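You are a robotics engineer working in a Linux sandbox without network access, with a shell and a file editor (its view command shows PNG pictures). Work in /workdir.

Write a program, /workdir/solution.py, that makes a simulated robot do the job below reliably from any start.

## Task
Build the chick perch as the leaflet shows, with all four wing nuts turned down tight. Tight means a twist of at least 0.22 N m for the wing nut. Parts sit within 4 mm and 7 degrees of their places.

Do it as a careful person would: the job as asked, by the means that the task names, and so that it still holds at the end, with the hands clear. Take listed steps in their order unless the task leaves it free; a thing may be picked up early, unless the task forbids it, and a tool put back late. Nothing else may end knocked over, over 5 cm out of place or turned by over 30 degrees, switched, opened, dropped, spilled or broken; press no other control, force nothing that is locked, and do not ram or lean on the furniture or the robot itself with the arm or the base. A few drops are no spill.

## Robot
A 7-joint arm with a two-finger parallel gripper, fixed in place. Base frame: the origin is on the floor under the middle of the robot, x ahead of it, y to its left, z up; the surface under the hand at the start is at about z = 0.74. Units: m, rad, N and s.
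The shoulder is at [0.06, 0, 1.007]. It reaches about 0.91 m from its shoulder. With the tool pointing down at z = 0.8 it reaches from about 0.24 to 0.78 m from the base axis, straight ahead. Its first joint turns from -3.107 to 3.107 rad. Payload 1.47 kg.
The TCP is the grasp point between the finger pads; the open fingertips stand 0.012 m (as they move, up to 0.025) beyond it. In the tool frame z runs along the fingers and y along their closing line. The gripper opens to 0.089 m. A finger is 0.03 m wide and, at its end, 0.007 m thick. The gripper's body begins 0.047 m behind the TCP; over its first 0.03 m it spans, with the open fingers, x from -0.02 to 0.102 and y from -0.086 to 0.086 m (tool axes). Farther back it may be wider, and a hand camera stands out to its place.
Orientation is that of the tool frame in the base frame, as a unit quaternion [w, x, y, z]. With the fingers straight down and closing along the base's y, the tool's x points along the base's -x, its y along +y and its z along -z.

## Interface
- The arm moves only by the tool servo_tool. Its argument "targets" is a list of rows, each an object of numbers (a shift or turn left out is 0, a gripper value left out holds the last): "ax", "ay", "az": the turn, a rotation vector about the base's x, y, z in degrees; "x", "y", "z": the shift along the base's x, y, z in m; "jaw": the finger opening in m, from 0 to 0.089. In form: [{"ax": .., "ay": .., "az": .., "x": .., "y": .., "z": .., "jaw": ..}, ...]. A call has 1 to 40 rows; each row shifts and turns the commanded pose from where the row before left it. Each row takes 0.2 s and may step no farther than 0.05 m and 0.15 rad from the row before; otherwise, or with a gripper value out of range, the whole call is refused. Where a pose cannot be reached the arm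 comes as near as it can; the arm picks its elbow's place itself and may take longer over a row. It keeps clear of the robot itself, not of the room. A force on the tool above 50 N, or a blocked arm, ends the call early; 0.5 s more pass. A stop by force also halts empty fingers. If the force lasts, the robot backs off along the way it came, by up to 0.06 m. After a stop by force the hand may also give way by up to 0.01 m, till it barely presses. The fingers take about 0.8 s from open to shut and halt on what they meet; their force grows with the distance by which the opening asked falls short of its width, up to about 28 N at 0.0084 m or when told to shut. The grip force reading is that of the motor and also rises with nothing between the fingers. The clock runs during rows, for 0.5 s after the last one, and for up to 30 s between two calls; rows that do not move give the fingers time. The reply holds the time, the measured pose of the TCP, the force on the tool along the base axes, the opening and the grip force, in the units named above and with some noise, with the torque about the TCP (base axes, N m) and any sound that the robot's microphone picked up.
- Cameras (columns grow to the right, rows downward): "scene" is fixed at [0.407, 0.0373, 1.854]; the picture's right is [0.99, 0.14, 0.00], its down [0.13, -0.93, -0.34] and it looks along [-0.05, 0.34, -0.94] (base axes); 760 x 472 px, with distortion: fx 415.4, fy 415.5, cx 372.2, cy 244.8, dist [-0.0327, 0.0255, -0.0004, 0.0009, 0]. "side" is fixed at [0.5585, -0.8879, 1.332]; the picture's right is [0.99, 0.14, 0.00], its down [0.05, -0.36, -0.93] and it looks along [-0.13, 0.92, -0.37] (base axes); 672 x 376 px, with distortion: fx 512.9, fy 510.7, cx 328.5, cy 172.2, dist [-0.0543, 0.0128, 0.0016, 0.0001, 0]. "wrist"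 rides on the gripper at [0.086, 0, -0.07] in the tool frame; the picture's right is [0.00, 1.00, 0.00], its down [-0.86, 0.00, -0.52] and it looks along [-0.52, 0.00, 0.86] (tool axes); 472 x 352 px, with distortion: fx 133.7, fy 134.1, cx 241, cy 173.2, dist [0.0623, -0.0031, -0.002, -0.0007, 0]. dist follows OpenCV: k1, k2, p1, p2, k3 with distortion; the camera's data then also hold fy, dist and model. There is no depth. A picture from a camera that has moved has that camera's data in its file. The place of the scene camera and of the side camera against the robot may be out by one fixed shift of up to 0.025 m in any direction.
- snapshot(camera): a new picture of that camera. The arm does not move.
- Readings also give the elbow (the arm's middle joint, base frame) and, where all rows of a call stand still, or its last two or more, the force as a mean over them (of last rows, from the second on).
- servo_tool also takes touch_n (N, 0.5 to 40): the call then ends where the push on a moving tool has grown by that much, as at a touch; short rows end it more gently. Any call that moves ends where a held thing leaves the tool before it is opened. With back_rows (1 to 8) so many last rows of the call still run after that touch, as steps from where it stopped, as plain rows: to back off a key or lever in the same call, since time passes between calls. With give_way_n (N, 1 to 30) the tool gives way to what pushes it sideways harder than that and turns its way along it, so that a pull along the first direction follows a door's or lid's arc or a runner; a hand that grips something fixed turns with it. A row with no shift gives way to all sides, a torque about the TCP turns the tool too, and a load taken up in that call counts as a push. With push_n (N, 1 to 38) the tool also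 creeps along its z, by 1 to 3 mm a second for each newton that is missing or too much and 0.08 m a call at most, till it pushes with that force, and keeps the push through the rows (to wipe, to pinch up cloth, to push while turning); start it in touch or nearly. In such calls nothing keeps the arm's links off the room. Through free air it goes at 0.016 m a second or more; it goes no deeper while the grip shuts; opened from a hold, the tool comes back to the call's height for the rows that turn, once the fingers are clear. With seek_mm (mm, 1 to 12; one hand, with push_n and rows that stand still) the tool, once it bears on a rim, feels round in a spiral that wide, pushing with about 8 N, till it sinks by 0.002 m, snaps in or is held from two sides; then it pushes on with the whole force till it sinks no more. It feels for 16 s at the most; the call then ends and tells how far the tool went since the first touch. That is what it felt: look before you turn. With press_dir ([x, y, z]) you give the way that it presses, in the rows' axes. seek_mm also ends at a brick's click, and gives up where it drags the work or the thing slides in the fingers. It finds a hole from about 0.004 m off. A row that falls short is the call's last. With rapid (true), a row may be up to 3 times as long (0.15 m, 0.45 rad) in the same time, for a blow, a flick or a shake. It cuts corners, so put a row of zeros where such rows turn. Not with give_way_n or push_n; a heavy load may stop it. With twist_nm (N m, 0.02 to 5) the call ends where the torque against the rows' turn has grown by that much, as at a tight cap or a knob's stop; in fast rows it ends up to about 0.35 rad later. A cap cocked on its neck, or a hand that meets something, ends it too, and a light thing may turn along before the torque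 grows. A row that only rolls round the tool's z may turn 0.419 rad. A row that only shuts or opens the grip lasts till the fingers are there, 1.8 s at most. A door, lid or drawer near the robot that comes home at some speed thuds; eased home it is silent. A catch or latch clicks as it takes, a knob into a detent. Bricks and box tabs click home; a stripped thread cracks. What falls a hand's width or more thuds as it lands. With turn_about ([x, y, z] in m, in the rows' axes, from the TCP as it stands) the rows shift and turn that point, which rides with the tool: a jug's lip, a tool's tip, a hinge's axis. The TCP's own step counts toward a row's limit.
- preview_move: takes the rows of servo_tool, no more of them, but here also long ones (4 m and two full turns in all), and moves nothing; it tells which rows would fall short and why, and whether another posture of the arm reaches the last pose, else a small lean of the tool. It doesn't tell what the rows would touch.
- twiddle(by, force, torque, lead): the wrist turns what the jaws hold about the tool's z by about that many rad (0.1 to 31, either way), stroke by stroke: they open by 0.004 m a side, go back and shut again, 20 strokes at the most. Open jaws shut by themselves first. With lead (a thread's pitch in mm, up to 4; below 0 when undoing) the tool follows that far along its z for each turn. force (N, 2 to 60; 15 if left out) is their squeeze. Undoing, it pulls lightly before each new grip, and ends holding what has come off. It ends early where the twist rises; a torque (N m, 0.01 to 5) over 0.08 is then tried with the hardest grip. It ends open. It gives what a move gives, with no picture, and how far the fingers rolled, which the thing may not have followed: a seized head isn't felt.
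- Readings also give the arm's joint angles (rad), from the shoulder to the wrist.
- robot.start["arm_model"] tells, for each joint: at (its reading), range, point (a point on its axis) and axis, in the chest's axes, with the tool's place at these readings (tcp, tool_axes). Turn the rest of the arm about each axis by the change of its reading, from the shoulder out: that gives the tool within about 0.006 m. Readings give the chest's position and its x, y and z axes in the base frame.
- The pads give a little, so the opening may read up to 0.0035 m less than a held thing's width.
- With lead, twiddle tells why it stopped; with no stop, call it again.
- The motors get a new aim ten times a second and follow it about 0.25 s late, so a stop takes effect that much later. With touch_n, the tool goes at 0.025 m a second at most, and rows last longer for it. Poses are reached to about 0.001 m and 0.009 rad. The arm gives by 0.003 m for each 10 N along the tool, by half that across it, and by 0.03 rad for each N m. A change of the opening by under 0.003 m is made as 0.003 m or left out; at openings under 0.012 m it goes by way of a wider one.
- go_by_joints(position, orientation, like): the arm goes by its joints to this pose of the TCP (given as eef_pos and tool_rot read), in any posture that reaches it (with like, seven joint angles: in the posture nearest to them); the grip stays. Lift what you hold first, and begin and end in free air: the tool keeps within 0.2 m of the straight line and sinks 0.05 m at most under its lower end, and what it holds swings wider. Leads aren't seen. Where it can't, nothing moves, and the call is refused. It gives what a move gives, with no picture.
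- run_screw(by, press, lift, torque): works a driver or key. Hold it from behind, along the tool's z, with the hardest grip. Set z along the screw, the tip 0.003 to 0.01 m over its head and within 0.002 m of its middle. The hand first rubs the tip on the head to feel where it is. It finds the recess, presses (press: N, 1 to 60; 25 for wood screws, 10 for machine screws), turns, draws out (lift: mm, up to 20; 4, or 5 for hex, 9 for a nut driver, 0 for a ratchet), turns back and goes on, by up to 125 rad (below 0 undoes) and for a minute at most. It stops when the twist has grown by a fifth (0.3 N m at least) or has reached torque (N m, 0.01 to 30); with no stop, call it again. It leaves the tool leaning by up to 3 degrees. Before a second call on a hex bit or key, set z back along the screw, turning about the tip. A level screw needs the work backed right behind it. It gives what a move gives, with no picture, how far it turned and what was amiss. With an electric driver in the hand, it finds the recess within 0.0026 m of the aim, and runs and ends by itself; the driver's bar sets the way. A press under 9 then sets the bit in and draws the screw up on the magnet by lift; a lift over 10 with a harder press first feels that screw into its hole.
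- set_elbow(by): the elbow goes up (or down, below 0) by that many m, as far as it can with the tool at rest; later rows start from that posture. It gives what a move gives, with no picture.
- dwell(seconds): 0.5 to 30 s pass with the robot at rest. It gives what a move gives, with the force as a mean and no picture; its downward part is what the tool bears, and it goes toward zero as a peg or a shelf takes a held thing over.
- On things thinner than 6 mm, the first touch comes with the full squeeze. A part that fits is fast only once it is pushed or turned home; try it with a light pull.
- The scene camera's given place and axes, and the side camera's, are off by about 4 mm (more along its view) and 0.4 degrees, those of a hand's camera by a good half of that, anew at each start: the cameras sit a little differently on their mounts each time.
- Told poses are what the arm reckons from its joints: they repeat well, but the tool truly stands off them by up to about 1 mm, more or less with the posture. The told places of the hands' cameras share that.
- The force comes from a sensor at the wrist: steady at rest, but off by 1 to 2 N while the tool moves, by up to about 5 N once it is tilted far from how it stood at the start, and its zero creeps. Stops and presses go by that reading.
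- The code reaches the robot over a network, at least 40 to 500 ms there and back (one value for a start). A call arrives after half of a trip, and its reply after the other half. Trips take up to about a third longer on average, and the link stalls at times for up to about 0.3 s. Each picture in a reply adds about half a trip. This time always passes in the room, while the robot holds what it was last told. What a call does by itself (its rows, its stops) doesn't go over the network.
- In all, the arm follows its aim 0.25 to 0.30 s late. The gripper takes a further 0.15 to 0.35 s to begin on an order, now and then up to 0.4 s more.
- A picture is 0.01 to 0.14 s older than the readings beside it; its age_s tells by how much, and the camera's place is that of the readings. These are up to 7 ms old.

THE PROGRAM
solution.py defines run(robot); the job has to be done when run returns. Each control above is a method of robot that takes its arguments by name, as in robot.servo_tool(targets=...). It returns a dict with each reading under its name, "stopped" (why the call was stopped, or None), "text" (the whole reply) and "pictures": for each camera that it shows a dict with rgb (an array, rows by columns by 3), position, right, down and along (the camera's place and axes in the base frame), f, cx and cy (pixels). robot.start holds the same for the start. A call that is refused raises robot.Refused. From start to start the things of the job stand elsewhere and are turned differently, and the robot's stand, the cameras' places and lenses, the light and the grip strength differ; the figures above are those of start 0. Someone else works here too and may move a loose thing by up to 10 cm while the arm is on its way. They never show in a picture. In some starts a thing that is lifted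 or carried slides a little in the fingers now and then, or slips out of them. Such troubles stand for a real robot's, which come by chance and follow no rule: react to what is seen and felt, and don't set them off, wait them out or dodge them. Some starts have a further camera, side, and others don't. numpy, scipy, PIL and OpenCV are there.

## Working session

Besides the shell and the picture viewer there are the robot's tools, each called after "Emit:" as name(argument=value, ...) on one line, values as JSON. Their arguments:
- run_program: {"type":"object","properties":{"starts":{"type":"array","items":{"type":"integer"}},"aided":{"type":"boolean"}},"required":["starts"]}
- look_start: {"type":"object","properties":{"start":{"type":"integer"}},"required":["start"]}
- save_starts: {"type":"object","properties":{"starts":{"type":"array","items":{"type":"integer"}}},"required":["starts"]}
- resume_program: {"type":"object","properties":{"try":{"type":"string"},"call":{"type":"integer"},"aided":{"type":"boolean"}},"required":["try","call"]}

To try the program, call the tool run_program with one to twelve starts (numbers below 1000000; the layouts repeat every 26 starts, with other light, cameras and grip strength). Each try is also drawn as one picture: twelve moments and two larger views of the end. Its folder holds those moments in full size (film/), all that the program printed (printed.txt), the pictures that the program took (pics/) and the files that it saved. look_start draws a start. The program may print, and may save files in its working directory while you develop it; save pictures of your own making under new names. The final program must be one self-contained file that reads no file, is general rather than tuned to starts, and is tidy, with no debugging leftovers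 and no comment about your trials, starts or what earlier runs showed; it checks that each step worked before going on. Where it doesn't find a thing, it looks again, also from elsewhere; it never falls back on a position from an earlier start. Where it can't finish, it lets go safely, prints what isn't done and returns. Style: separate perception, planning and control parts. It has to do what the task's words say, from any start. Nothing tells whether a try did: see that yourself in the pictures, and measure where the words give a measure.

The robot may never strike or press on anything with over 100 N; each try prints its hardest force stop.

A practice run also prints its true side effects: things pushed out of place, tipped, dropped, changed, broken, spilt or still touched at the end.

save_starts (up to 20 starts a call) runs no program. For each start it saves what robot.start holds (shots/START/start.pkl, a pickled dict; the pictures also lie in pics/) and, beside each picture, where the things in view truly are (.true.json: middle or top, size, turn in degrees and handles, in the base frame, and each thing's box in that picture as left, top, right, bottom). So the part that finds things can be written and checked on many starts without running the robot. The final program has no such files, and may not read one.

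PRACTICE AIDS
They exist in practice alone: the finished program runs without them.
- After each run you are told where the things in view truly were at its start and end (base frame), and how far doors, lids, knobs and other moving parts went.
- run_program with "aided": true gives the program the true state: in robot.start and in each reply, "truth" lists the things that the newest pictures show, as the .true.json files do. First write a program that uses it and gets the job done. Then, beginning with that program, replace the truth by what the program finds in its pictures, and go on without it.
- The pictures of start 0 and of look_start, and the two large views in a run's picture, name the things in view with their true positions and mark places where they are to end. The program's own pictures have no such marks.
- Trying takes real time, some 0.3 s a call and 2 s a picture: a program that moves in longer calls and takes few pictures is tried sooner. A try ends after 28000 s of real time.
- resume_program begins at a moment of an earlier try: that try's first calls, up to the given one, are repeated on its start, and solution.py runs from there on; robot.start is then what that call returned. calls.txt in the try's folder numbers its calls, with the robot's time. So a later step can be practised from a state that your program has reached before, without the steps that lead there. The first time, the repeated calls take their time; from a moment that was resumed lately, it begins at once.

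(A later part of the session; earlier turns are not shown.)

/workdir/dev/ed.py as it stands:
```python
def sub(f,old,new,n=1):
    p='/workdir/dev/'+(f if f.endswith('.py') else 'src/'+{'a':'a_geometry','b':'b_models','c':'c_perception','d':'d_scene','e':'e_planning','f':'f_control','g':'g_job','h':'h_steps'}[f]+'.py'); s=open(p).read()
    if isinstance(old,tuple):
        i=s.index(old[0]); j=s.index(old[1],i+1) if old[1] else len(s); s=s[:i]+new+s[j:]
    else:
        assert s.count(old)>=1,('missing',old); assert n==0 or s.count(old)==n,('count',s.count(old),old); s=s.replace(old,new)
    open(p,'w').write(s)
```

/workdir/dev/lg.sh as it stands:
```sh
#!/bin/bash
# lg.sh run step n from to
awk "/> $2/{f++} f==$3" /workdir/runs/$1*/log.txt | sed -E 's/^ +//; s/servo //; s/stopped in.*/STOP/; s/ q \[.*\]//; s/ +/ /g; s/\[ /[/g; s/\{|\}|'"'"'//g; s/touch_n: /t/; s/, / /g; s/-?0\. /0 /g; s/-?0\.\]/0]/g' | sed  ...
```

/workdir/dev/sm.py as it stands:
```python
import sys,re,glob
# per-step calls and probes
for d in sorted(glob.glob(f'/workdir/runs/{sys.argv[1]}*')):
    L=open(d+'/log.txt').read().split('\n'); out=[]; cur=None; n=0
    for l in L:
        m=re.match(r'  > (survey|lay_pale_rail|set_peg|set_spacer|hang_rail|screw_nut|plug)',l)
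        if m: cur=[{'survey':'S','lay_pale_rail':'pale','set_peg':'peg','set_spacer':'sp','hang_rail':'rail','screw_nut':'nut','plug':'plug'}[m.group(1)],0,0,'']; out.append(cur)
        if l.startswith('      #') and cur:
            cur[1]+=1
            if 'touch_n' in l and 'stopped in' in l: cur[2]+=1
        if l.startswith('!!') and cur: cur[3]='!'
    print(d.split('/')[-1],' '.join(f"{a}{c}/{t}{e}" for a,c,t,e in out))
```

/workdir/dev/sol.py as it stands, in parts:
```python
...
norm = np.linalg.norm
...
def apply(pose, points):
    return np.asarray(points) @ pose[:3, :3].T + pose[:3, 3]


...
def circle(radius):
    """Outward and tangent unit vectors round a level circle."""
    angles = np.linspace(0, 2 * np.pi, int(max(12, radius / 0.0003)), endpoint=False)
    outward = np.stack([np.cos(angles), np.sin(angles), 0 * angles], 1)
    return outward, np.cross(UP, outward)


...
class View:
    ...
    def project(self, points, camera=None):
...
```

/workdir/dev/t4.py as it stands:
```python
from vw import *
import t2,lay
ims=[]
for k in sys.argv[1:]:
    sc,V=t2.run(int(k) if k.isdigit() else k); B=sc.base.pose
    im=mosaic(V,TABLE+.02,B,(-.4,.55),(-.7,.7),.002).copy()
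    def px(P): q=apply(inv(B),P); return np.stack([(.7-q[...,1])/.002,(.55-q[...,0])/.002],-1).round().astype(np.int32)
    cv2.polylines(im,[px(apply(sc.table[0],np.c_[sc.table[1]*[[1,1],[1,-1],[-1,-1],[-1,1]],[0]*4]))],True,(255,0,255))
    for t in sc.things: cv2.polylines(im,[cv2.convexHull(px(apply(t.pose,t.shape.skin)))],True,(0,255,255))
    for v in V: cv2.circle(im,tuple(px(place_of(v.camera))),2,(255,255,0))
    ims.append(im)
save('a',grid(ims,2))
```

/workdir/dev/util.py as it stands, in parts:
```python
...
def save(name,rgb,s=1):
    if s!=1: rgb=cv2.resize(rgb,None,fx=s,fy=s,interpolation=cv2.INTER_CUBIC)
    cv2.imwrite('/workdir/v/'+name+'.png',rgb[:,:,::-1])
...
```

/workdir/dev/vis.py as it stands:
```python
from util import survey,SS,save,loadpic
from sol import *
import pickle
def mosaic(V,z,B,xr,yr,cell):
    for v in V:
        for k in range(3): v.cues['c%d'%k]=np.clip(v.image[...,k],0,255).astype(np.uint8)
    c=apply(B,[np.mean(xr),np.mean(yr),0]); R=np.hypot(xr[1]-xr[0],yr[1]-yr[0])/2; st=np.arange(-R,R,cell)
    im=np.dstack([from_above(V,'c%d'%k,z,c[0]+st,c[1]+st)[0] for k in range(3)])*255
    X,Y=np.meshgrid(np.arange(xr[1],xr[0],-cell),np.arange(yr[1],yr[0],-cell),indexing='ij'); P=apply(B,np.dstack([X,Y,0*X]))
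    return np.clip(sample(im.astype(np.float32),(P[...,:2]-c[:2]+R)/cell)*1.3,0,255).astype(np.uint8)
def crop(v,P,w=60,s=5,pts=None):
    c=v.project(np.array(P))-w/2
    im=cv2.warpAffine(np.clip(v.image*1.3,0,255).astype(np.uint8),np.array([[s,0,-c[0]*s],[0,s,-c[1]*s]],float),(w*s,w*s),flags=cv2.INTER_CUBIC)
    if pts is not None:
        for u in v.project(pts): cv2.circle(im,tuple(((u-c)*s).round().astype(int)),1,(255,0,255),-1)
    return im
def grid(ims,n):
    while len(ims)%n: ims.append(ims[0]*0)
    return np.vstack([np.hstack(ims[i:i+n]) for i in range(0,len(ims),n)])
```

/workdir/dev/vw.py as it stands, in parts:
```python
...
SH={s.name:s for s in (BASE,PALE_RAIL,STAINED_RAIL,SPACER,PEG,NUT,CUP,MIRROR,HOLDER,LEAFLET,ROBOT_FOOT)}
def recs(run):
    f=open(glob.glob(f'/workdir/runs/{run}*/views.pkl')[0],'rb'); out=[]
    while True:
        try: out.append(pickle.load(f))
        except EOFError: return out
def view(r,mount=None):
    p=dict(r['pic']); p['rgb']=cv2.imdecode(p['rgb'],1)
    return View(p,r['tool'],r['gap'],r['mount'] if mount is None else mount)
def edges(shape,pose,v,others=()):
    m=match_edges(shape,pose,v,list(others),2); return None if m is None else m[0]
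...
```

Emit:
run_program(starts=[132,133,134,135,137,138,150,143], aided=true)

```text
start 132: the program ran to its end; ended at 1408 s after 710 calls; force stops 0; side effects: none; picture: runs/024_start132/film.png
truly, at the start (base frame, m): pale rail middle [0.154, 0.6, 0.749], turned 46.0 degrees; stained rail middle [0.092, 0.653, 0.749], turned 37.0 degrees; stained rail middle [0.005, 0.741, 0.749], turned -133.0 degrees; round spacer middle [0.504, 0.098, 0.762], turned -56.0 degrees; round spacer middle [0.697, 0.083, 0.762], turned 48.0 degrees; round spacer middle [0.36, 0.191, 0.762], turned 48.0 degrees; round spacer middle [0.434, 0.114, 0.762], turned -122.0 degrees; round spacer middle [0.277, 0.201, 0.762], turned -34.0 degrees; round spacer middle [0.515, -0.003, 0.762], turned 143.0 degrees; wooden peg middle [0.707, 0.139, 0.767], turned -46.0 degrees; wooden peg middle [0.585, 0.348, 0.767], turned -29.0 degrees; treat cup middle [0.612, 0.258, 0.784], turned -45.0 degrees; small mirror middle [0.665, 0.205, 0.806], turned 45.0 degrees; wing nut middle [0.596, 0.056, 0.75], turned -107.0 degrees; wing nut middle [0.563, 0.191, 0.75], turned -32.0 degrees; wing nut middle [0.515, 0.267, 0.75], turned 78.0 degrees
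truly, at the end (base frame, m): pale rail middle [0.233, 0.374, 0.779], turned 135.0 degrees; stained rail middle [0.354, 0.492, 0.877], turned 135.0 degrees; stained rail middle [0.294, 0.433, 0.832], turned 135.0 degrees; round spacer middle [0.442, 0.404, 0.845], turned -28.0 degrees; round spacer middle [0.267, 0.581, 0.845], turned 121.0 degrees; round spacer middle [0.206, 0.522, 0.8], turned 92.0 degrees; round spacer middle [0.266, 0.582, 0.8], turned -55.0 degrees; round spacer middle [0.382, 0.344, 0.8], turned -4.0 degrees; round spacer middle [0.442, 0.403, 0.8], turned -179.0 degrees; wooden peg middle [0.32, 0.285, 0.779], turned -18.0 degrees; wooden peg middle [0.145, 0.462, 0.779], turned 0.0 degrees; treat cup middle [0.295, 0.433, 0.846], turned 45.0 degrees; small mirror middle [0.355, 0.492, 0.913], turned -45.0 degrees; wing nut middle [0.441, 0.404, 0.897], turned -14.0 degrees; wing nut middle [0.266, 0.582, 0.897], turned -166.0 degrees; wing nut middle [0.205, 0.522, 0.852], turned -173.0 degrees
#260 take the stained rail is no longer where it was
#439 hang_rail the rail does not go over the bolts
The chick perch is built.
cpu 41 s, views 124, calls 710

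start 133: the program ran to its end; ended at 645 s after 277 calls; force stops 0; side effects: none; picture: runs/024_start133/film.png
truly, at the start (base frame, m): pale rail middle [0.076, 0.606, 0.749], turned 39.0 degrees; stained rail middle [0.034, 0.705, 0.749], turned 45.0 degrees; stained rail middle [-0.068, 0.759, 0.749], turned 47.0 degrees; round spacer middle [0.425, 0.121, 0.762], turned -102.0 degrees; round spacer middle [0.316, 0.225, 0.762], turned -70.0 degrees; round spacer middle [0.753, 0.302, 0.762], turned 103.0 degrees; round spacer middle [0.443, 0.546, 0.762], turned -75.0 degrees; round spacer middle [0.541, 0.116, 0.762], turned 31.0 degrees; round spacer middle [0.649, 0.155, 0.762], turned -71.0 degrees; wooden peg middle [0.332, 0.634, 0.767], turned 6.0 degrees; wooden peg middle [0.562, 0.19, 0.767], turned 160.0 degrees; treat cup middle [0.576, 0.293, 0.784], turned -45.0 degrees; small mirror middle [0.629, 0.24, 0.806], turned 45.0 degrees; wing nut middle [0.481, 0.598, 0.75], turned -170.0 degrees; wing nut middle [0.585, 0.393, 0.75], turned -179.0 degrees; wing nut middle [0.678, 0.264, 0.75], turned -138.0 degrees
truly, at the end (base frame, m): pale rail middle [0.198, 0.41, 0.779], turned 135.0 degrees; stained rail middle [0.034, 0.705, 0.749], turned 45.0 degrees; stained rail middle [-0.068, 0.759, 0.749], turned 47.0 degrees; round spacer middle [0.449, 0.215, 0.758], turned -95.0 degrees; round spacer middle [0.23, 0.619, 0.8], turned -39.0 degrees; round spacer middle [0.407, 0.443, 0.845], turned 119.0 degrees; round spacer middle [0.347, 0.382, 0.8], turned -60.0 degrees; round spacer middle [0.407, 0.442, 0.8], turned 60.0 degrees; round spacer middle [0.17, 0.559, 0.8], turned -11.0 degrees; wooden peg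 middle [0.11, 0.499, 0.779], turned -132.0 degrees; wooden peg middle [0.286, 0.321, 0.779], turned -151.0 degrees; treat cup middle [0.576, 0.293, 0.784], turned -45.0 degrees; small mirror middle [0.629, 0.24, 0.806], turned 45.0 degrees; wing nut middle [0.481, 0.598, 0.75], turned -170.0 degrees; wing nut middle [0.585, 0.393, 0.75], turned -179.0 degrees; wing nut middle [0.678, 0.264, 0.75], turned -138.0 degrees
#170 present the spacer slipped out of the fingers
#266 look_again the spacer is not to be seen
#268 look_again the spacer is not to be seen
#270 look_again the spacer is not to be seen
#272 look_again the spacer is not to be seen
#274 look_again the spacer is not to be seen
#276 look_again the spacer is not to be seen
Stopped: the spacer is not to be seen. Not done: put the second rear left spacer on its bolt; put the front stained rail on its bolts; put the rear stained rail on its bolts; turn the front right wing nut down tight; turn the front left wing nut down tight; turn the rear right wing nut down tight; turn the rear left wing nut down tight; put the cup in the front rail; put the mirror in the rear rail.
cpu 39 s, views 81, calls 277

start 134: the program ran to its end; ended at 1188 s after 517 calls; force stops 0; side effects: none; picture: runs/024_start134/film.png
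truly, at the start (base frame, m): pale rail middle [0.497, 0.333, 0.749], turned -5.0 degrees; stained rail middle [0.489, 0.433, 0.749], turned -6.0 degrees; stained rail middle [0.512, 0.57, 0.749], turned -159.0 degrees; round spacer middle [0.344, -0.082, 0.762], turned 173.0 degrees; round spacer middle [0.557, -0.149, 0.762], turned -94.0 degrees; round spacer middle [0.405, -0.215, 0.762], turned 51.0 degrees; round spacer middle [0.337, 0.126, 0.762], turned 108.0 degrees; round spacer middle [0.819, -0.253, 0.762], turned -88.0 degrees; round spacer middle [0.435, -0.105, 0.762], turned 177.0 degrees; wooden peg middle [0.466, -0.291, 0.767], turned -1.0 degrees; wooden peg middle [0.679, 0.079, 0.767], turned -67.0 degrees; treat cup middle [0.615, -0.25, 0.784], turned -90.0 degrees; small mirror middle [0.615, -0.325, 0.806], turned 0.0 degrees; wing nut middle [0.491, -0.178, 0.75], turned -61.0 degrees; wing nut middle [0.401, -0.321, 0.75], turned 142.0 degrees; wing nut middle [0.683, -0.285, 0.75], turned 25.0 degrees
truly, at the end (base frame, m): pale rail middle [0.429, 0.099, 0.779], turned 90.0 degrees; stained rail middle [0.515, 0.101, 0.832], turned 90.0 degrees; stained rail middle [0.599, 0.102, 0.877], turned 91.0 degrees; round spacer middle [0.601, -0.024, 0.8], turned -163.0 degrees; round spacer middle [0.599, 0.226, 0.8], turned -35.0 degrees; round spacer middle [0.516, -0.024, 0.8], turned 50.0 degrees; round spacer middle [0.513, 0.226, 0.8], turned 106.0 degrees; round spacer middle [0.599, 0.227, 0.845], turned -45.0 degrees; round spacer middle [0.601, -0.024, 0.845], turned -123.0 degrees; wooden peg middle [0.43, -0.025, 0.779], turned 28.0 degrees; wooden peg middle [0.415, 0.218, 0.794], turned -58.0 degrees; treat cup middle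 [0.615, -0.25, 0.784], turned -90.0 degrees; small mirror middle [0.615, -0.325, 0.806], turned 0.0 degrees; wing nut middle [0.513, 0.226, 0.852], turned 153.0 degrees; wing nut middle [0.515, -0.024, 0.852], turned -50.0 degrees; wing nut middle [0.6, -0.024, 0.897], turned 119.0 degrees
#503 start_nut the wing nut slipped out of the fingers
#508 look_again the wing nut is not to be seen
#510 look_again the wing nut is not to be seen
#512 look_again the wing nut is not to be seen
#514 look_again the wing nut is not to be seen
#516 look_again the wing nut is not to be seen
Stopped: the wing nut is not to be seen. Not done: turn the rear left wing nut down tight; put the cup in the front rail; put the mirror in the rear rail.
cpu 43 s, views 113, calls 517

start 135: the program ran to its end; ended at 189 s after 85 calls; force stops 0; side effects: none; picture: runs/024_start135/film.png
truly, at the start (base frame, m): pale rail middle [0.435, 0.384, 0.749], turned -6.0 degrees; stained rail middle [0.46, 0.453, 0.749], turned 0.0 degrees; stained rail middle [0.46, 0.553, 0.749], turned 10.0 degrees; round spacer middle [0.415, -0.07, 0.762], turned 95.0 degrees; round spacer middle [0.409, -0.233, 0.762], turned -117.0 degrees; round spacer middle [0.655, -0.29, 0.762], turned -17.0 degrees; round spacer middle [0.665, -0.001, 0.762], turned 154.0 degrees; round spacer middle [0.294, -0.251, 0.762], turned 98.0 degrees; round spacer middle [0.429, -0.305, 0.762], turned -125.0 degrees; wooden peg middle [0.672, -0.159, 0.767], turned 111.0 degrees; wooden peg middle [0.519, -0.108, 0.767], turned -167.0 degrees; treat cup middle [0.565, -0.2, 0.784], turned -90.0 degrees; small mirror middle [0.565, -0.275, 0.806], turned 0.0 degrees; wing nut middle [0.587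, -0.352, 0.75], turned -15.0 degrees; wing nut middle [0.277, 0.101, 0.75], turned 23.0 degrees; wing nut middle [0.328, -0.062, 0.75], turned -10.0 degrees
truly, at the end (base frame, m): pale rail middle [0.435, 0.384, 0.749], turned -6.0 degrees; stained rail middle [0.46, 0.453, 0.749], turned 0.0 degrees; stained rail middle [0.46, 0.553, 0.749], turned 10.0 degrees; round spacer middle [0.415, -0.07, 0.762], turned 95.0 degrees; round spacer middle [0.409, -0.233, 0.762], turned -117.0 degrees; round spacer middle [0.655, -0.29, 0.762], turned -17.0 degrees; round spacer middle [0.665, -0.001, 0.762], turned 154.0 degrees; round spacer middle [0.294, -0.251, 0.762], turned 98.0 degrees; round spacer middle [0.429, -0.305, 0.762], turned -125.0 degrees; wooden peg middle [0.672, -0.159, 0.767], turned 111.0 degrees; wooden peg middle [0.519, -0.108, 0.767], turned -167.0 degrees; treat cup middle [0.565, -0.2, 0.784], turned -90.0 degrees; small mirror middle [0.565, -0.275, 0.806], turned 0.0 degrees; wing nut middle [0.587, -0.352, 0.75], turned -15.0 degrees; wing nut middle [0.277, 0.101, 0.75], turned 23.0 degrees; wing nut middle [0.328, -0.062, 0.75], turned -10.0 degrees
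#84 present no pale rail is to be seen
#84 present no pale rail is to be seen
#84 present no pale rail is to be seen
#84 present no pale rail is to be seen
#84 present no pale rail is to be seen
#84 present no pale rail is to be seen
Stopped: no pale rail is to be seen. Not done: lay the pale rail in the notches; set the right peg; set the left peg; put the first rear right spacer on its bolt; put the first rear left spacer on its bolt; put the front right spacer on its bolt; put the front left spacer on its bolt; put the second rear right spacer on its bolt; put the second rear left spacer on its bolt; put the front stained rail on its bolts; put the rear stained rail on its bolts; turn the front right wing nut down tight; turn the front left wing nut down tight; turn the rear right wing nut down tight; turn the rear left wing nut down tight; put the cup in the front rail; put the mirror in the rear rail.
cpu 26 s, views 37, calls 85

start 137: the program ran to its end; ended at 166 s after 80 calls; force stops 0; side effects: none; picture: runs/024_start137/film.png
truly, at the start (base frame, m): pale rail middle [0.419, 0.439, 0.749], turned -1.0 degrees; stained rail middle [0.446, 0.51, 0.749], turned -3.0 degrees; stained rail middle [0.491, 0.583, 0.749], turned -179.0 degrees; round spacer middle [0.417, -0.012, 0.762], turned -172.0 degrees; round spacer middle [0.335, -0.163, 0.762], turned 15.0 degrees; round spacer middle [0.36, -0.093, 0.762], turned 147.0 degrees; round spacer middle [0.521, -0.01, 0.762], turned -30.0 degrees; round spacer middle [0.692, 0.146, 0.762], turned -14.0 degrees; round spacer middle [0.302, 0.089, 0.762], turned -107.0 degrees; wooden peg middle [0.788, -0.128, 0.767], turned -32.0 degrees; wooden peg middle [0.371,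 -0.301, 0.767], turned -175.0 degrees; treat cup middle [0.565, -0.15, 0.784], turned -90.0 degrees; small mirror middle [0.565, -0.225, 0.806], turned 0.0 degrees; wing nut middle [0.498, -0.176, 0.75], turned -77.0 degrees; wing nut middle [0.634, -0.145, 0.75], turned 14.0 degrees; wing nut middle [0.648, 0.087, 0.75], turned 163.0 degrees
truly, at the end (base frame, m): pale rail middle [0.419, 0.439, 0.749], turned -1.0 degrees; stained rail middle [0.446, 0.51, 0.749], turned -3.0 degrees; stained rail middle [0.491, 0.583, 0.749], turned -179.0 degrees; round spacer middle [0.417, -0.012, 0.762], turned -172.0 degrees; round spacer middle [0.335, -0.163, 0.762], turned 15.0 degrees; round spacer middle [0.36, -0.093, 0.762], turned 147.0 degrees; round spacer middle [0.521, -0.01, 0.762], turned -30.0 degrees; round spacer middle [0.692, 0.146, 0.762], turned -14.0 degrees; round spacer middle [0.302, 0.089, 0.762], turned -107.0 degrees; wooden peg middle [0.788, -0.128, 0.767], turned -32.0 degrees; wooden peg middle [0.371, -0.301, 0.767], turned -175.0 degrees; treat cup middle [0.565, -0.15, 0.784], turned -90.0 degrees; small mirror middle [0.565, -0.225, 0.806], turned 0.0 degrees; wing nut middle [0.498, -0.176, 0.75], turned -77.0 degrees; wing nut middle [0.634, -0.145, 0.75], turned 14.0 degrees; wing nut middle [0.648, 0.087, 0.75], turned 163.0 degrees
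#79 present no pale rail is to be seen
#79 present no pale rail is to be seen
#79 present no pale rail is to be seen
#79 present no pale rail is to be seen
#79 present no pale rail is to be seen
#79 present no pale rail is to be seen
Stopped: no pale rail is to be seen. Not done: lay the pale rail in the notches; set the right peg; set the left peg; put the first rear right spacer on its bolt; put the first rear left spacer on its bolt; put the front right spacer on its bolt; put the front left spacer on its bolt; put the second rear right spacer on its bolt; put the second rear left spacer on its bolt; put the front stained rail on its bolts; put the rear stained rail on its bolts; turn the front right wing nut down tight; turn the front left wing nut down tight; turn the rear right wing nut down tight; turn the rear left wing nut down tight; put the cup in the front rail; put the mirror in the rear rail.
cpu 24 s, views 36, calls 80

start 138: the program ran to its end; ended at 1271 s after 529 calls; force stops 0; side effects: none; picture: runs/024_start138/film.png
truly, at the start (base frame, m): pale rail middle [0.212, 0.531, 0.749], turned 49.0 degrees; stained rail middle [0.118, 0.583, 0.749], turned 55.0 degrees; stained rail middle [0.018, 0.651, 0.749], turned 41.0 degrees; round spacer middle [0.653, 0.094, 0.762], turned -97.0 degrees; round spacer middle [0.651, 0.435, 0.762], turned 118.0 degrees; round spacer middle [0.841, 0.239, 0.762], turned 19.0 degrees; round spacer middle [0.641, -0.074, 0.762], turned -88.0 degrees; round spacer middle [0.484, 0.042, 0.762], turned -134.0 degrees; round spacer middle [0.496, 0.127, 0.762], turned -25.0 degrees; wooden peg middle [0.554, 0.095, 0.767], turned 169.0 degrees; wooden peg middle [0.618, 0.194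, 0.767], turned -12.0 degrees; treat cup middle [0.682, 0.187, 0.784], turned -45.0 degrees; small mirror middle [0.735, 0.134, 0.806], turned 45.0 degrees; wing nut middle [0.577, 0.426, 0.75], turned -118.0 degrees; wing nut middle [0.283, 0.217, 0.75], turned -20.0 degrees; wing nut middle [0.721, 0.038, 0.75], turned 176.0 degrees
truly, at the end (base frame, m): pale rail middle [0.305, 0.303, 0.779], turned 135.0 degrees; stained rail middle [0.365, 0.363, 0.832], turned 135.0 degrees; stained rail middle [0.424, 0.424, 0.877], turned 135.0 degrees; round spacer middle [0.276, 0.452, 0.8], turned -22.0 degrees; round spacer middle [0.513, 0.336, 0.845], turned 117.0 degrees; round spacer middle [0.336, 0.513, 0.845], turned 64.0 degrees; round spacer middle [0.454, 0.276, 0.8], turned -73.0 degrees; round spacer middle [0.336, 0.512, 0.8], turned -80.0 degrees; round spacer middle [0.513, 0.337, 0.8], turned -18.0 degrees; wooden peg middle [0.393, 0.215, 0.779], turned -178.0 degrees; wooden peg middle [0.216, 0.392, 0.779], turned -166.0 degrees; treat cup middle [0.365, 0.363, 0.846], turned 45.0 degrees; small mirror middle [0.424, 0.424, 0.913], turned -45.0 degrees; wing nut middle [0.453, 0.276, 0.852], turned -20.0 degrees; wing nut middle [0.276, 0.452, 0.852], turned -169.0 degrees; wing nut middle [0.336, 0.512, 0.897], turned -2.0 degrees
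#328 take the wing nut slipped out of the fingers
The chick perch is built.
cpu 40 s, views 119, calls 529

start 150: the program ran to its end; ended at 1270 s after 532 calls; force stops 0; side effects: none; picture: runs/024_start150/film.png
truly, at the start (base frame, m): pale rail middle [0.446, 0.307, 0.749], turned 0.0 degrees; stained rail middle [0.492, 0.398, 0.749], turned 12.0 degrees; stained rail middle [0.464, 0.551, 0.749], turned 0.0 degrees; round spacer middle [0.388, -0.199, 0.762], turned -27.0 degrees; round spacer middle [0.485, -0.29, 0.762], turned -45.0 degrees; round spacer middle [0.601, -0.412, 0.762], turned 136.0 degrees; round spacer middle [0.291, -0.06, 0.762], turned 51.0 degrees; round spacer middle [0.456, -0.153, 0.762], turned -76.0 degrees; round spacer middle [0.723, -0.114, 0.762], turned 80.0 degrees; wooden peg middle [0.292, 0.023, 0.767], turned -56.0 degrees; wooden peg middle [0.284, -0.149, 0.767], turned 43.0 degrees; treat cup middle [0.565, -0.25, 0.784], turned -90.0 degrees; small mirror middle [0.565, -0.325, 0.806], turned 0.0 degrees; wing nut middle [0.69, -0.322, 0.75], turned 111.0 degrees; wing nut middle [0.347, -0.38, 0.75], turned 24.0 degrees; wing nut middle [0.615, -0.109, 0.75], turned -169.0 degrees
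truly, at the end (base frame, m): pale rail middle [0.379, 0.099, 0.779], turned 90.0 degrees; stained rail middle [0.464, 0.1, 0.832], turned 90.0 degrees; stained rail middle [0.549, 0.101, 0.877], turned 90.0 degrees; round spacer middle [0.549, 0.225, 0.8], turned 34.0 degrees; round spacer middle [0.548, 0.224, 0.845], turned 45.0 degrees; round spacer middle [0.549, -0.026, 0.845], turned 165.0 degrees; round spacer middle [0.549, -0.026, 0.8], turned 77.0 degrees; round spacer middle [0.464, 0.224, 0.8], turned -31.0 degrees; round spacer middle [0.463, -0.026, 0.8], turned 66.0 degrees; wooden peg middle [0.379, -0.025, 0.779], turned -55.0 degrees; wooden peg middle [0.379, 0.224, 0.779], turned 116.0 degrees; treat cup middle [0.464, 0.1, 0.846], turned 1.0 degrees; small mirror middle [0.549, 0.1, 0.913], turned -90.0 degrees; wing nut middle [0.464, -0.025, 0.852], turned -59.0 degrees; wing nut middle [0.464, 0.225, 0.852], turned 167.0 degrees; wing nut middle [0.549, 0.225, 0.897], turned -9.0 degrees
#118 take the hand met something on its way to the peg
The chick perch is built.
cpu 41 s, views 125, calls 532

start 143: the program ran to its end; ended at 584 s after 302 calls; force stops 0; side effects: none; picture: runs/024_start143/film.png
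truly, at the start (base frame, m): pale rail middle [0.547, 0.284, 0.749], turned -5.0 degrees; stained rail middle [0.51, 0.353, 0.749], turned 0.0 degrees; stained rail middle [0.507, 0.522, 0.749], turned -153.0 degrees; round spacer middle [0.425, -0.369, 0.762], turned 148.0 degrees; round spacer middle [0.321, -0.341, 0.762], turned 154.0 degrees; round spacer middle [0.813, -0.207, 0.762], turned -75.0 degrees; round spacer middle [0.435, -0.295, 0.762], turned -112.0 degrees; round spacer middle [0.336, 0.133, 0.762], turned -98.0 degrees; round spacer middle [0.471, -0.166, 0.762], turned -141.0 degrees; wooden peg middle [0.646, -0.188, 0.77], turned -117.0 degrees; wooden peg middle [0.694, 0.088, 0.767], turned 71.0 degrees; treat cup middle [0.615, -0.3, 0.784], turned -90.0 degrees; small mirror middle [0.615, -0.375, 0.806], turned 0.0 degrees; wing nut middle [0.34, -0.132, 0.75], turned 171.0 degrees; wing nut middle [0.524, -0.186, 0.75], turned -95.0 degrees; wing nut middle [0.696, -0.13, 0.75], turned -67.0 degrees
truly, at the end (base frame, m): pale rail middle [0.43, 0.049, 0.779], turned 90.0 degrees; stained rail middle [0.51, 0.353, 0.749], turned 0.0 degrees; stained rail middle [0.507, 0.522, 0.749], turned -153.0 degrees; round spacer middle [0.384, -0.356, 0.758], turned 75.0 degrees; round spacer middle [0.516, 0.174, 0.8], turned -116.0 degrees; round spacer middle [0.601, -0.075, 0.845], turned -75.0 degrees; round spacer middle [0.601, 0.175, 0.8], turned -59.0 degrees; round spacer middle [0.601, -0.076, 0.8], turned -151.0 degrees; round spacer middle [0.515, -0.076, 0.8], turned -156.0 degrees; wooden peg middle [0.417, 0.169, 0.794], turned -71.0 degrees; wooden peg middle [0.43, -0.076, 0.779], turned 44.0 degrees; treat cup middle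 [0.615, -0.3, 0.784], turned -90.0 degrees; small mirror middle [0.615, -0.375, 0.806], turned 0.0 degrees; wing nut middle [0.34, -0.132, 0.75], turned 171.0 degrees; wing nut middle [0.524, -0.186, 0.75], turned -95.0 degrees; wing nut middle [0.696, -0.13, 0.75], turned -67.0 degrees
#191 present the spacer slipped out of the fingers
#291 look_again the spacer is not to be seen
#293 look_again the spacer is not to be seen
#295 look_again the spacer is not to be seen
#297 look_again the spacer is not to be seen
#299 look_again the spacer is not to be seen
#301 look_again the spacer is not to be seen
Stopped: the spacer is not to be seen. Not done: put the second rear left spacer on its bolt; put the front stained rail on its bolts; put the rear stained rail on its bolts; turn the front right wing nut down tight; turn the front left wing nut down tight; turn the rear right wing nut down tight; turn the rear left wing nut down tight; put the cup in the front rail; put the mirror in the rear rail.
cpu 40 s, views 84, calls 302
```

```bash
cd /workdir/dev; python3 sm.py 024; for s in 133 143; do n=$(grep -n "slipped" ../runs/024_start$s/log.txt | head -1 | cut -d: -f1); sed -n "$((n-7)),$((n))p" ../runs/024_start$s/log.txt | sed -E 's/ +/ /g; s/ q \[[^]]*\]//' | cut -c1-330; done; for s in 134 138; do n=$(grep -n "slipped" ../runs/024_start$s/log.txt | head -1 | cut -d: -f1); sed -n "$((n-12)),$((n))p" ../runs/024_start$s/log.txt | sed -E 's/ +/ /g; s/ q \[[^]]*\]//' | cut -c1-230; done
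```

```text
024_start132 S45/0 pale15/1 peg18/1 peg17/0 sp14/0 sp14/1 sp12/1 sp12/1 sp13/1 sp13/1 rail4/0! rail180/53! rail18/1 rail18/1 nut32/1 nut43/3 nut43/3 nut45/3 plug14/1 plug16/0
024_start133 S41/0 pale14/1 peg20/1 peg18/0 sp14/1 sp8/0! sp16/2 sp13/1 sp29/6 sp15/1 sp2/0! sp1/0! sp1/0! sp1/0! sp1/0! sp2/0!
024_start134 S41/0 pale13/1 peg18/1 peg44/11 sp18/1 sp16/1 sp16/2 sp16/3 sp15/1 sp13/1 rail17/1 rail36/5 nut29/1 nut29/1 nut30/1 nut44/4! nut4/0! nut1/0! nut1/0! nut1/0! nut2/0!
024_start135 S47/0 pale0/0! pale0/0! pale0/0! pale0/0! pale0/0! pale1/0!
024_start137 S43/0 pale0/0! pale0/0! pale0/0! pale0/0! pale0/0! pale1/0!
024_start138 S46/0 pale11/1 peg18/1 peg21/1 sp14/0 sp14/0 sp12/1 sp12/1 sp31/7 sp14/1 rail17/1 rail18/0 nut8/1! nut32/1 nut32/1 nut31/1 nut45/3 plug14/1 plug20/3
024_start143 S45/0 pale15/1 peg20/1 peg47/11 sp11/0! sp17/0 sp15/0 sp14/1 sp14/1 sp12/1 sp2/0! sp1/0! sp1/0! sp1/0! sp1/0! sp2/0!
024_start150 S52/0 pale13/1 peg9/2! peg20/1 peg19/1 sp21/1 sp13/0 sp13/2 sp12/1 sp13/1 sp12/1 rail17/1 rail18/0 nut31/1 nut32/1 nut30/1 nut45/2 plug12/1 plug25/4
 view 54 #166
 fit spacer 2 score 0.82 moved [-0.1 0. 0.1] [ 0. -0. -0.] err[-0.1 -0.2 0.5] yaw0.0 tilt0
 fit spacer 1 score 0.74 moved [-0.2 -0. -0.1] [ 0. -0. 0.] err[-0.3 -0.2 0.5] yaw0.0 tilt0
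 #167 servo 11 [ 0. 0. -30.1 0. ] {'touch_n': 4} -> [424.9 121. 786. ] F [0.3, -0.6, -0.3] T [0.08, 0.05, -0.02] g 0.0508 
 #168 servo 1 [0. 0. 0. 0.] [0.0] -> [424.8 120.9 785.8] F [0.23, -0.62, -0.05] T [0.07, 0.02, -0.01] g 0.0349 
 #169 servo 5 [ 0. 0. 25. 0.] {'touch_n': 8} -> [425.3 121.2 810.8] F [0.3, -0.5, -1.3] T [0.07, 0.04, -0.01] g 0.0349 
 #170 servo 30 [-208.1 450.6 163.6 59.9] -> [424.6 260.8 975.5] F [0.5, -0.5, -0.4] T [0.07, 0.06, 0.0] g 0.0 stopped in row 15: the held thing left the tool; the command heard: thud
!! SETBACK the spacer slipped out of the fingers
 fit spacer 2 score 0.79 moved [-0.1 -0. -0.3] [ 0. -0. 0.] err[-1.1 -0.2 0. ] yaw0.0 tilt0
 fit spacer 1 score 0.79 moved [-0.1 -0. -0.1] [ 0. -0. 0.] err[-1.1 -0.2 -0.1] yaw0.0 tilt0
 #187 servo 2 [ 0.3 -0. 0. -0. ] -> [ 423.5 -369.2 815.8] F [0.6, 0.1, 0.1] T [-0.03, 0.1, 0.01] g 0.0508 
 #188 servo 11 [ 0. 0. -30.4 0. ] {'touch_n': 4} -> [ 424.4 -369.2 784.8] F [0.6, 0.0, 0.4] T [-0.01, 0.08, 0.0] g 0.0508 
 #189 servo 1 [0. 0. 0. 0.] [0.0] -> [ 424.5 -369.3 785. ] F [0.53, 0.07, 0.45] T [0.0, 0.08, 0.01] g 0.0339 
 #190 servo 5 [ 0. 0. 25. 0.] {'touch_n': 8} -> [ 423.8 -369.1 809.9] F [0.4, 0.1, 0.3] T [-0.02, 0.06, 0.01] g 0.0339 
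 #191 servo 24 [127.7 305.7 163.3 29.9] -> [ 423.8 -368.4 972. ] F [0.4, 0.1, 0.4] T [-0.01, 0.06, 0.01] g 0.0 stopped in row 7: the held thing left the tool; the commande heard: thud
!! SETBACK the spacer slipped out of the fingers
 #492 servo 3 [0. 0. 0. 0.] -> [600.9 224.8 924.3] F [-0.7, -3.07, 1.08] T [0.03, 0.01, 0.02] g 0.0135 
 #493 servo 4 [0. 0. 4. 0.] {'touch_n': 2.5} -> [600.9 224.8 924.3] F [0.0, -2.0, -0.1] T [0.05, -0.01, 0.02] g 0.0135 stopped in row 3: the force on the tool changed by as much a 
 #494 servo 3 [0. 0. 0. 0.] -> [600.9 224.8 924.3] F [-0.55, -2.66, 0.31] T [0.04, 0.02, 0.03] g 0.0135 
 #495 servo 11 [ 0. 0. 0. 230.] -> [599.2 225.8 927.3] F [-6.1, -3.4, 5.5] T [-0.03, -0.02, -0.02] g 0.004 
 #496 servo 2 [-0.5 -0. 0. 0. ] -> [599. 225.9 927.3] F [-4.3, -3.0, 5.0] T [0.0, 0.06, -0.01] g 0.004 
 #497 servo 2 [ 0. -0.1 0. -0.3] -> [599. 225.9 927.3] F [-4.5, -3.2, 5.1] T [0.04, 0.03, 0.0] g 0.004 
 #498 servo 2 [ 0. -0.1 0. -0.3] -> [599. 225.8 927.3] F [-3.4, -1.6, 4.5] T [0.04, 0.0, 0.01] g 0.004 
 #499 servo 3 [0. 0. 0. 0.] -> [599.1 225.8 927.3] F [-3.4, -1.68, 4.45] T [0.03, 0.0, 0.01] g 0.004 
 #500 servo 6 [ 0. 0. -11.2 0. ] {'touch_n': 3} -> [599.1 225.9 927.3] F [-2.9, -1.8, 0.8] T [0.04, -0.07, 0.0] g 0.004 stopped in row 3: the force on the tool changed by as much a 
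 #501 servo 11 [ 0. 0. 0. -230.] {'push_n': 4} -> [600.9 224.4 926.3] F [-0.9, -1.4, 3.2] T [0.03, -0.07, 0.04] g 0.004 
 #502 servo 3 [0. 0. 3. 0.] {'touch_n': 6} -> [600.8 224.4 926.3] F [2.1, -1.1, 0.5] T [0.0, -0.17, -0.03] g 0.004 
 #503 servo 3 [0. 0. 0. 0.] -> [600.8 224.4 926.3] F [2.0, -1.27, 0.5] T [0.02, -0.16, -0.03] g 0.004 
!! SETBACK the wing nut slipped out of the fingers
 fit wing nut 1 score 0.81 moved [0.4 0.3 0. ] [-0. -0. 0.] err[0.2 0.2 0.5] yaw-0.6 tilt0
 spot wing nut [0.6]
 grasp cost 0.0 open 32 lean 0
 #322 servo 1 [0. 0. 0. 0.] [0.032] -> [649.3 34.2 809.2] F [-0.47, -0.83, -0.01] T [0.16, -0.05, 0.03] g 0.0323 
 #323 servo 12 [ 72. 4. -15.8 -7.9] -> [721.3 38.3 793.1] F [-0.32, -0.46, 0.06] T [0.11, -0.06, 0.02] g 0.0323 
 view 91 #324
 fit wing nut 2 score 0.78 moved [ 0. -0. 0.1] [-0. -0. 0.3] err[0.2 0.2 0.6] yaw-0.3 tilt0
 fit wing nut 1 score 0.71 moved [ 0.1 -0. 0. ] [0. 0. 0.] err[0.1 0.2 0.6] yaw-0.3 tilt0
 #325 servo 2 [-0. 0. 0. 0.3] -> [721.3 38.3 793.3] F [-0.5, -0.5, 0.2] T [0.11, -0.06, 0.02] g 0.0323 
 #326 servo 9 [ 0. 0. -25.5 0. ] {'touch_n': 4} -> [721.6 38.5 768.1] F [-0.5, -0.6, 0.4] T [0.11, -0.06, 0.02] g 0.0323 
 #327 servo 1 [0. 0. 0. 0.] [0.0] -> [721.6 38.6 768. ] F [-0.53, -0.54, 0.32] T [0.11, -0.08, 0.02] g 0.016 
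 #328 servo 5 [ 0. 0. 25. 0.] {'touch_n': 8} -> [721.2 38.6 793. ] F [-0.5, -0.6, 0.2] T [0.13, -0.06, 0.02] g 0.0 stopped in row 5: the held thing left the tool; the commande 
!! SETBACK the wing nut slipped out of the fingers
```

```bash
cd /workdir/dev; for s in 132 133 134 135 137 138 143 150; do grep "spot leaflet\|spot pale" ../runs/024_start$s/log.txt | head -2 | tr '\n' ' '; echo; done; python3 t4.py 024_start135 024_start137 | cut -c1-220; ./lg.sh 024_start134 set_peg 2 8 200 | grep -v "^#.*[0-9] 2 \[" | head -60
```

```text
    spot leaflet [0.77]     spot pale rail [0.94] 
    spot leaflet [0.75]     spot pale rail [0.81] 
    spot leaflet [0.79]     spot pale rail [0.87] 
    spot leaflet [0.54]     spot pale rail [] 
    spot leaflet [0.55]     spot pale rail [] 
    spot leaflet [0.81]     spot pale rail [0.86] 
    spot leaflet [0.91]     spot pale rail [0.91] 
    spot leaflet [0.83]     spot pale rail [0.95] 
view 44 #119
fit peg 1 score 0.72 moved [-0.4 0.1 0 ] [0 0 0] err[0.8 -0.4 0.5] yaw0.0 tilt0
spot peg [0.72]
grasp cost 0.0 open 34 lean 0
#120 1 [0 0 0 0] [0.034] -> [622.9 122.8 835.3] F [-0.3 -0.08 0.22] T [0.01 -0.04 -0.01] g 0.0337 
#121 12 [56.9 -44.3 -7.3 37.6] -> [680.3 78.7 827.8] F [-0.12 -0.1 0.13] T [0.04 -0.03 -0.01] g 0.0337 
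view 45 #122
fit peg 2 score 0.63 moved [0 0 0] [0 0 0] err[0.8 -0.4 0.5] yaw0.0 tilt0
fit peg 1 score 0.58 moved [0.1 0 -0.1] [0 0 0] err[0.9 -0.4 0.3] yaw0.0 tilt0
#123 9 [0 0 -26.5 0 ] t4 -> [679.9 79.4 801.2] F [-0.1 -0.2 0.6] T [0.03 -0.02 -0.01] g 0.0337 
#124 1 [0 0 0 0] [0.0] -> [679.9 79.4 801.5] F [0.03 -0.21 0.65] T [0.03 0.0 -0.01] g 0.0188 
#125 5 [0 0 25. 0] t8 -> [680.1 78.5 827.3] F [-0.2 -0.6 -0.2] T [0.08 -0.02 -0.01] g 0.0188 
#126 15 [-292.8 120.6 59. 30.1] -> [387.2 199.2 885.6] F [-0.64 -0.38 -0.03] T [0.06 0.0 -0.01] g 0.0188 
#127 set_e 0 [0 0 0 0] by: 0.1 -> [387.5 199.3 885.7] F [-0.1 -0.5 0.2] T [0.06 -0.02 -0.01] g 0.0188 
view 46 #128
fit peg 1 score 0.24 moved [0 0 -0.1] [0 0 0] err[0.5 1.2 0.8] yaw0.0 tilt3
fit base 1 score 0.67 moved [0.3 0.2 -0.2] [0 0 0] 
fit pale rail 1 score 0.74 moved [0.1 0.2 -0.1] [0 0 0] err[0.8 -0.4 0.5] yaw0.0 tilt0
#129 7 [43.8 25.2 -28.3 -0.1] -> [430.4 224.6 857.6] F [0.07 -0.31 0.41] T [0.04 0.0 -0.01] g 0.0188 
#130 set_e 0 [0 0 0 0] by: 0.1 -> [430.5 224.6 857.7] F [0.0 -0.4 0.6] T [0.06 -0.02 -0.01] g 0.0188 
view 47 #131
fit peg 1 score 0.23 moved [0 0 0.1] [0 0 0] err[0.5 0.5 0.7] yaw0.0 tilt3
fit base 2 score 0.65 moved [-0.3 -0.2 -0.3] [0 0 -0.1] 
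fit pale rail 2 score 0.84 moved [-0.1 0.1 0.1] [0 0 0] err[0.5 -0.6 0.2] yaw-0.0 tilt0
> work_in t=271
#133 11 [0 0 -21.2 0 ] t5 -> [431.5 225.1 851. ] F [-0.2 -0.3 0.7] T [0.04 -0.02 -0.02] g 0.0188 STOP
#134 15 [0 0 -14.2 0 ] t7 -> [430.9 224.8 850.9] F [-0.2 -0.1 1.5] T [0.08 0.02 -0.01] g 0.0188 STOP
#135 6 [-1.3 -0.1 3. 0 ] -> [429. 224.1 853.8] F [-0.04 0.02 0.17] T [0.0 -0.01 -0.02] g 0.0188 
#136 9 [0 0 -17.1 0 ] t5 -> [430.2 224.6 850.7] F [-0.3 -0.3 0.6] T [0.04 -0.02 -0.01] g 0.0188 STOP
#137 6 [1. 1. 3. 0] -> [430.2 225.6 853.9] F [-0.12 -0.46 0.42] T [0.05 -0.03 -0.01] g 0.0188 
#138 9 [0 0 -17.1 0 ] t5 -> [431.4 226.1 850.4] F [0.5 0.3 1.5] T [0.02 0.0 -0.02] g 0.0188 STOP
#139 6 [0.8 -1.1 3. 0 ] -> [430.7 224.3 853.3] F [-0.3 -0.22 0.24] T [0.03 -0.06 -0.01] g 0.0188 
#141 9 [0 0 -16.7 0 ] t5 -> [432.2 224.6 850.5] F [0.1 0.1 1.1] T [0.08 0.0 -0.01] g 0.0188 STOP
#142 6 [-1. -1. 3. 0] -> [430.9 223.4 853.3] F [-0.03 -0.43 0.43] T [0.04 -0.02 -0.01] g 0.0188 
#143 9 [0 0 -16.7 0 ] t5 -> [431. 223.6 849.9] F [0.1 -0.1 1.0] T [0.07 0.0 -0.01] g 0.0188 STOP
#144 6 [-1. 0 3. 0] -> [429.6 223.2 853.2] F [-0.06 -0.11 0.46] T [0.0 -0.01 -0.02] g 0.0188 
#147 9 [0 0 -16.1 0 ] t5 -> [430.7 223.8 849.3] F [-0.2 -0.1 0.6] T [0.04 -0.04 -0.02] g 0.0188 STOP
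#148 6 [-0.5 2.1 3. 0 ] -> [428.7 225.4 852.3] F [-0.12 -0.38 0.16] T [0.07 -0.02 -0.01] g 0.0188 
#150 8 [0 0 -15.6 0 ] t5 -> [430 225.4 848.5] F [-0.2 0.0 1.2] T [0.04 -0.02 -0.02] g 0.0188 STOP
#151 6 [2.1 0 3. 0 ] -> [431.6 225.4 851.5] F [-0.3 -0.41 0.62] T [0.03 -0.06 -0.02] g 0.0188 
#152 8 [0 0 -14.7 0 ] t5 -> [431.8 226.2 847.4] F [-0.3 0.0 0.5] T [-0.01 -0.05 -0.01] g 0.0188 STOP
#153 6 [0 -2.2 3. 0 ] -> [431.8 223.1 851.1] F [-0.38 -0.12 0.42] T [0.01 -0.07 -0.01] g 0.0188 
#155 7 [0 0 -13.6 0 ] t5 -> [431.9 223.5 846.3] F [-0.2 -0.3 0.6] T [0.03 -0.04 -0.01] g 0.0188 STOP
#156 10 [0 0 -9.5 0 ] t7 -> [431.5 223.4 837. ] F [-0.9 -0.2 0.6] T [0.01 -0.1 -0.01] g 0.0188 
> work_in t=314
#159 9 [0 0 -17.2 0 ] t5 -> [431.1 224.5 820.6] F [0.0 0.3 2.1] T [0.01 -0.02 -0.01] g 0.0188 
> let_go t=319
#160 1 [0 0 0 0] [0.0298] -> [431.1 224.6 820.2] F [-0.06 -0.24 0.94] T [0.01 -0.01 -0.01] g 0.0297 
#161 7 [0 0 30.9 0 ] t5 -> [430.8 225. 850.5] F [-0.3 -0.4 0.5] T [0.04 -0.05 -0.01] g 0.0297 
#163 14 [0 0 -26. 0] t14 -> [431.4 225. 831.3] F [-0.4 -0.4 2.2] T [0.04 -0.07 -0.02] g 0.0 STOP
#164 3 [0 0 20 0] [0.04] -> [430.2 224.9 851.2] F [-0.2 -0.6 0.4] T [0.09 -0.05 -0.02] g 0.0399 
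> confirm peg t=330
view 48 #165
fit peg 1 score 0.62 moved [0.7 -0.1 -1.5] [0 0 0] err[14.4 6.1 -16.3] yaw0.0 tilt78
> set_spacer t=330
> present spacer base t=330
grasp cost 1.5 open 51 lean 30
grasp cost 0.0 open 51 lean 0
grasp cost 0.0 open 51 lean 0
grasp cost 0.0 open 51 lean 0Traceback (most recent call last):
  File "/workdir/dev/t4.py", line 5, in <module>
    sc,V=t2.run(int(k) if k.isdigit() else k); B=sc.base.pose
         ~~~~~~^^^^^^^^^^^^^^^^^^^^^^^^^^^^^^
  File "/workdir/dev/t2.py", line 9, in run
    V,s=surv(key); t0=time.time(); sc=Scene(); sc.trace_table(V[:6])
        ~~~~^^^^^
  File "/workdir/dev/t2.py", line 7, in surv
    R=recs(key); n=next(i for i,r in enumerate(R) if any(l for _,_,l in r['things'])); return [view(r,np.eye(4)) for r in R[:n]],int(key.split('start')[1])
                   ~~~~^^^^^^^^^^^^^^^^^^^^^^^^^^^^^^^^^^^^^^^^^^^^^^^^^^^^^^^^^^^^^^
StopIteration
```

View /workdir/v/a.png

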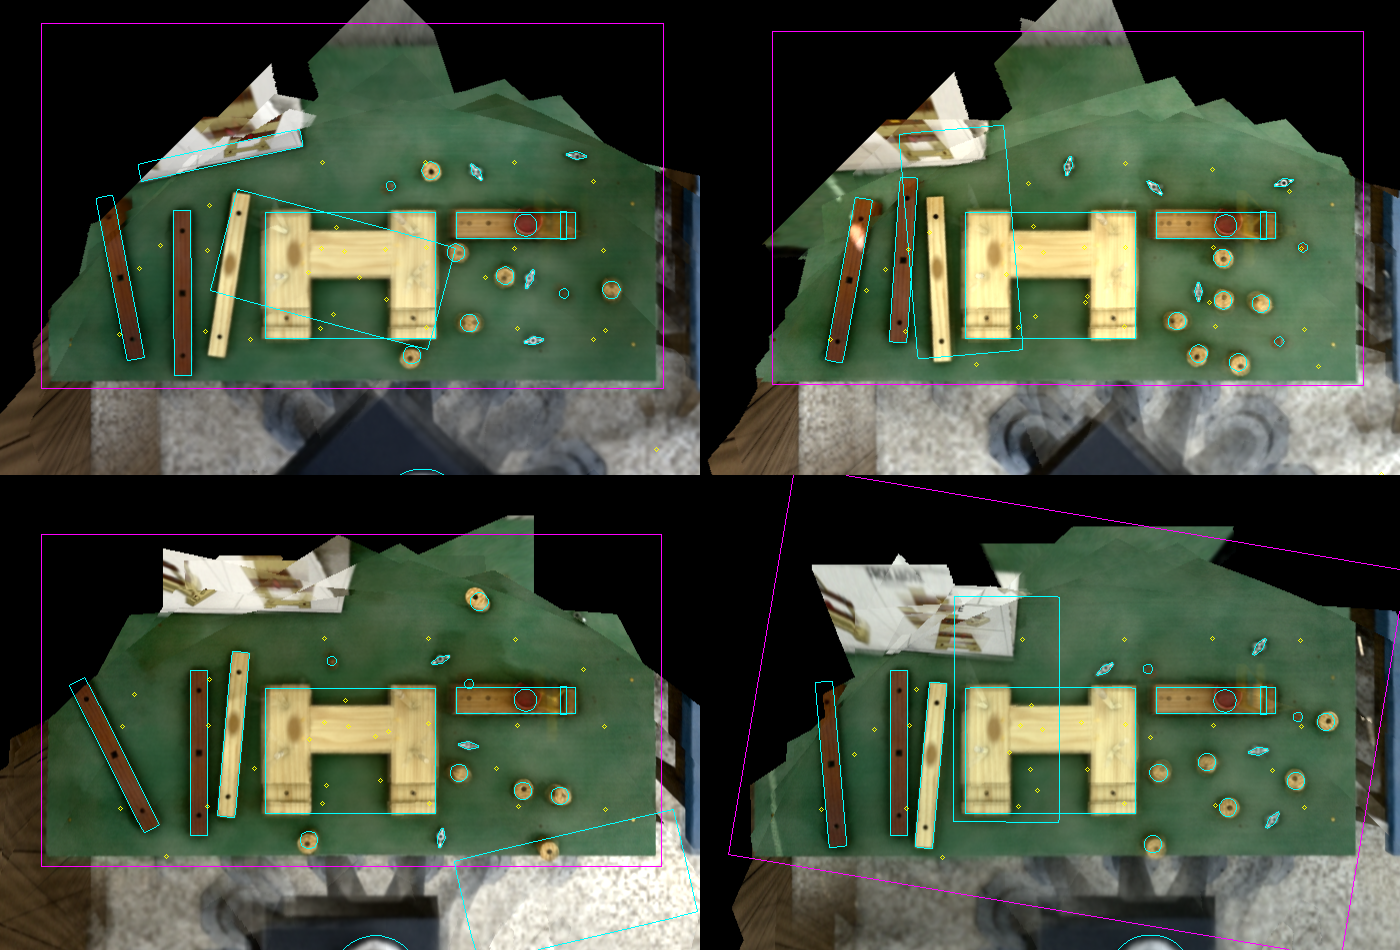

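```bash
cd /workdir/dev; python3 - <<'E'
from ed import sub
sub('t2.py',"n=next(i for i,r in enumerate(R) if any(l for _,_,l in r['things']))","n=next((i for i,r in enumerate(R) if any(l for _,_,l in r['things'])),len(R))")
E
python3 t4.py 024_start135 024_start137 | cut -c1-220; cp ../v/a.png ../v/b.png; cat > t6.py <<'E'
from vw import *
ims=[]
for run in sys.argv[2:]:
    R=recs(run)
    for i,r in enumerate(R):
        if r['held'] and r['held'][0]==sys.argv[1]:
            S=SH[sys.argv[1]]; v=view(r); p=r['tool']@r['held'][1]; c=apply(p,[0,0,S.height/2]); v.image=255*(v.image/255)**.6/1.3
            im=crop(v,c,70,3,None); t=[t for t in r['truth'] if t['name'].endswith(sys.argv[1])]; t=min(t,key=lambda t:norm(t['centre']-c)) if t else dict(tilt='?')
            e=edges(S,p,v)
            for u in v.project(e[::2]): cv2.circle(im,tuple(((u-v.project(c)+35)*3).round().astype(int)),0,(255,0,255),-1)
            cv2.putText(im,'%s/%d t%s'%(run[-3:],i,t['tilt']),(2,14),0,.5,(255,255,255)); ims.append(im)
save('a',grid(ims[:28],7))
E
python3 t6.py peg 024_start134 024_start143 024_start132 024_start150 024_start138
```

```text
024_start135 pale 0:0.00|-  stai 2:0.72|-  mirr 1:0.38|-  cup 1:0.29|-  spac 4:0.40|-  peg 2:0.46|0.13  wing 3:0.14|-  leaf [0.19 0.19] 3 MISS ['pale rail', 'spacer', 'spacer'] [-0.23 -0.62] [0.5  0.62] 21s
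024_start137 pale 0:0.00|-  stai 2:0.72|-  mirr 1:0.43|-  cup 1:0.40|-  spac 6:0.45|-  peg 2:0.72|0.24  wing 4:0.17|-  leaf [0.22 0.2 ] 7 MISS ['pale rail'] [-0.21 -0.62] [0.5  0.61] 23s
```

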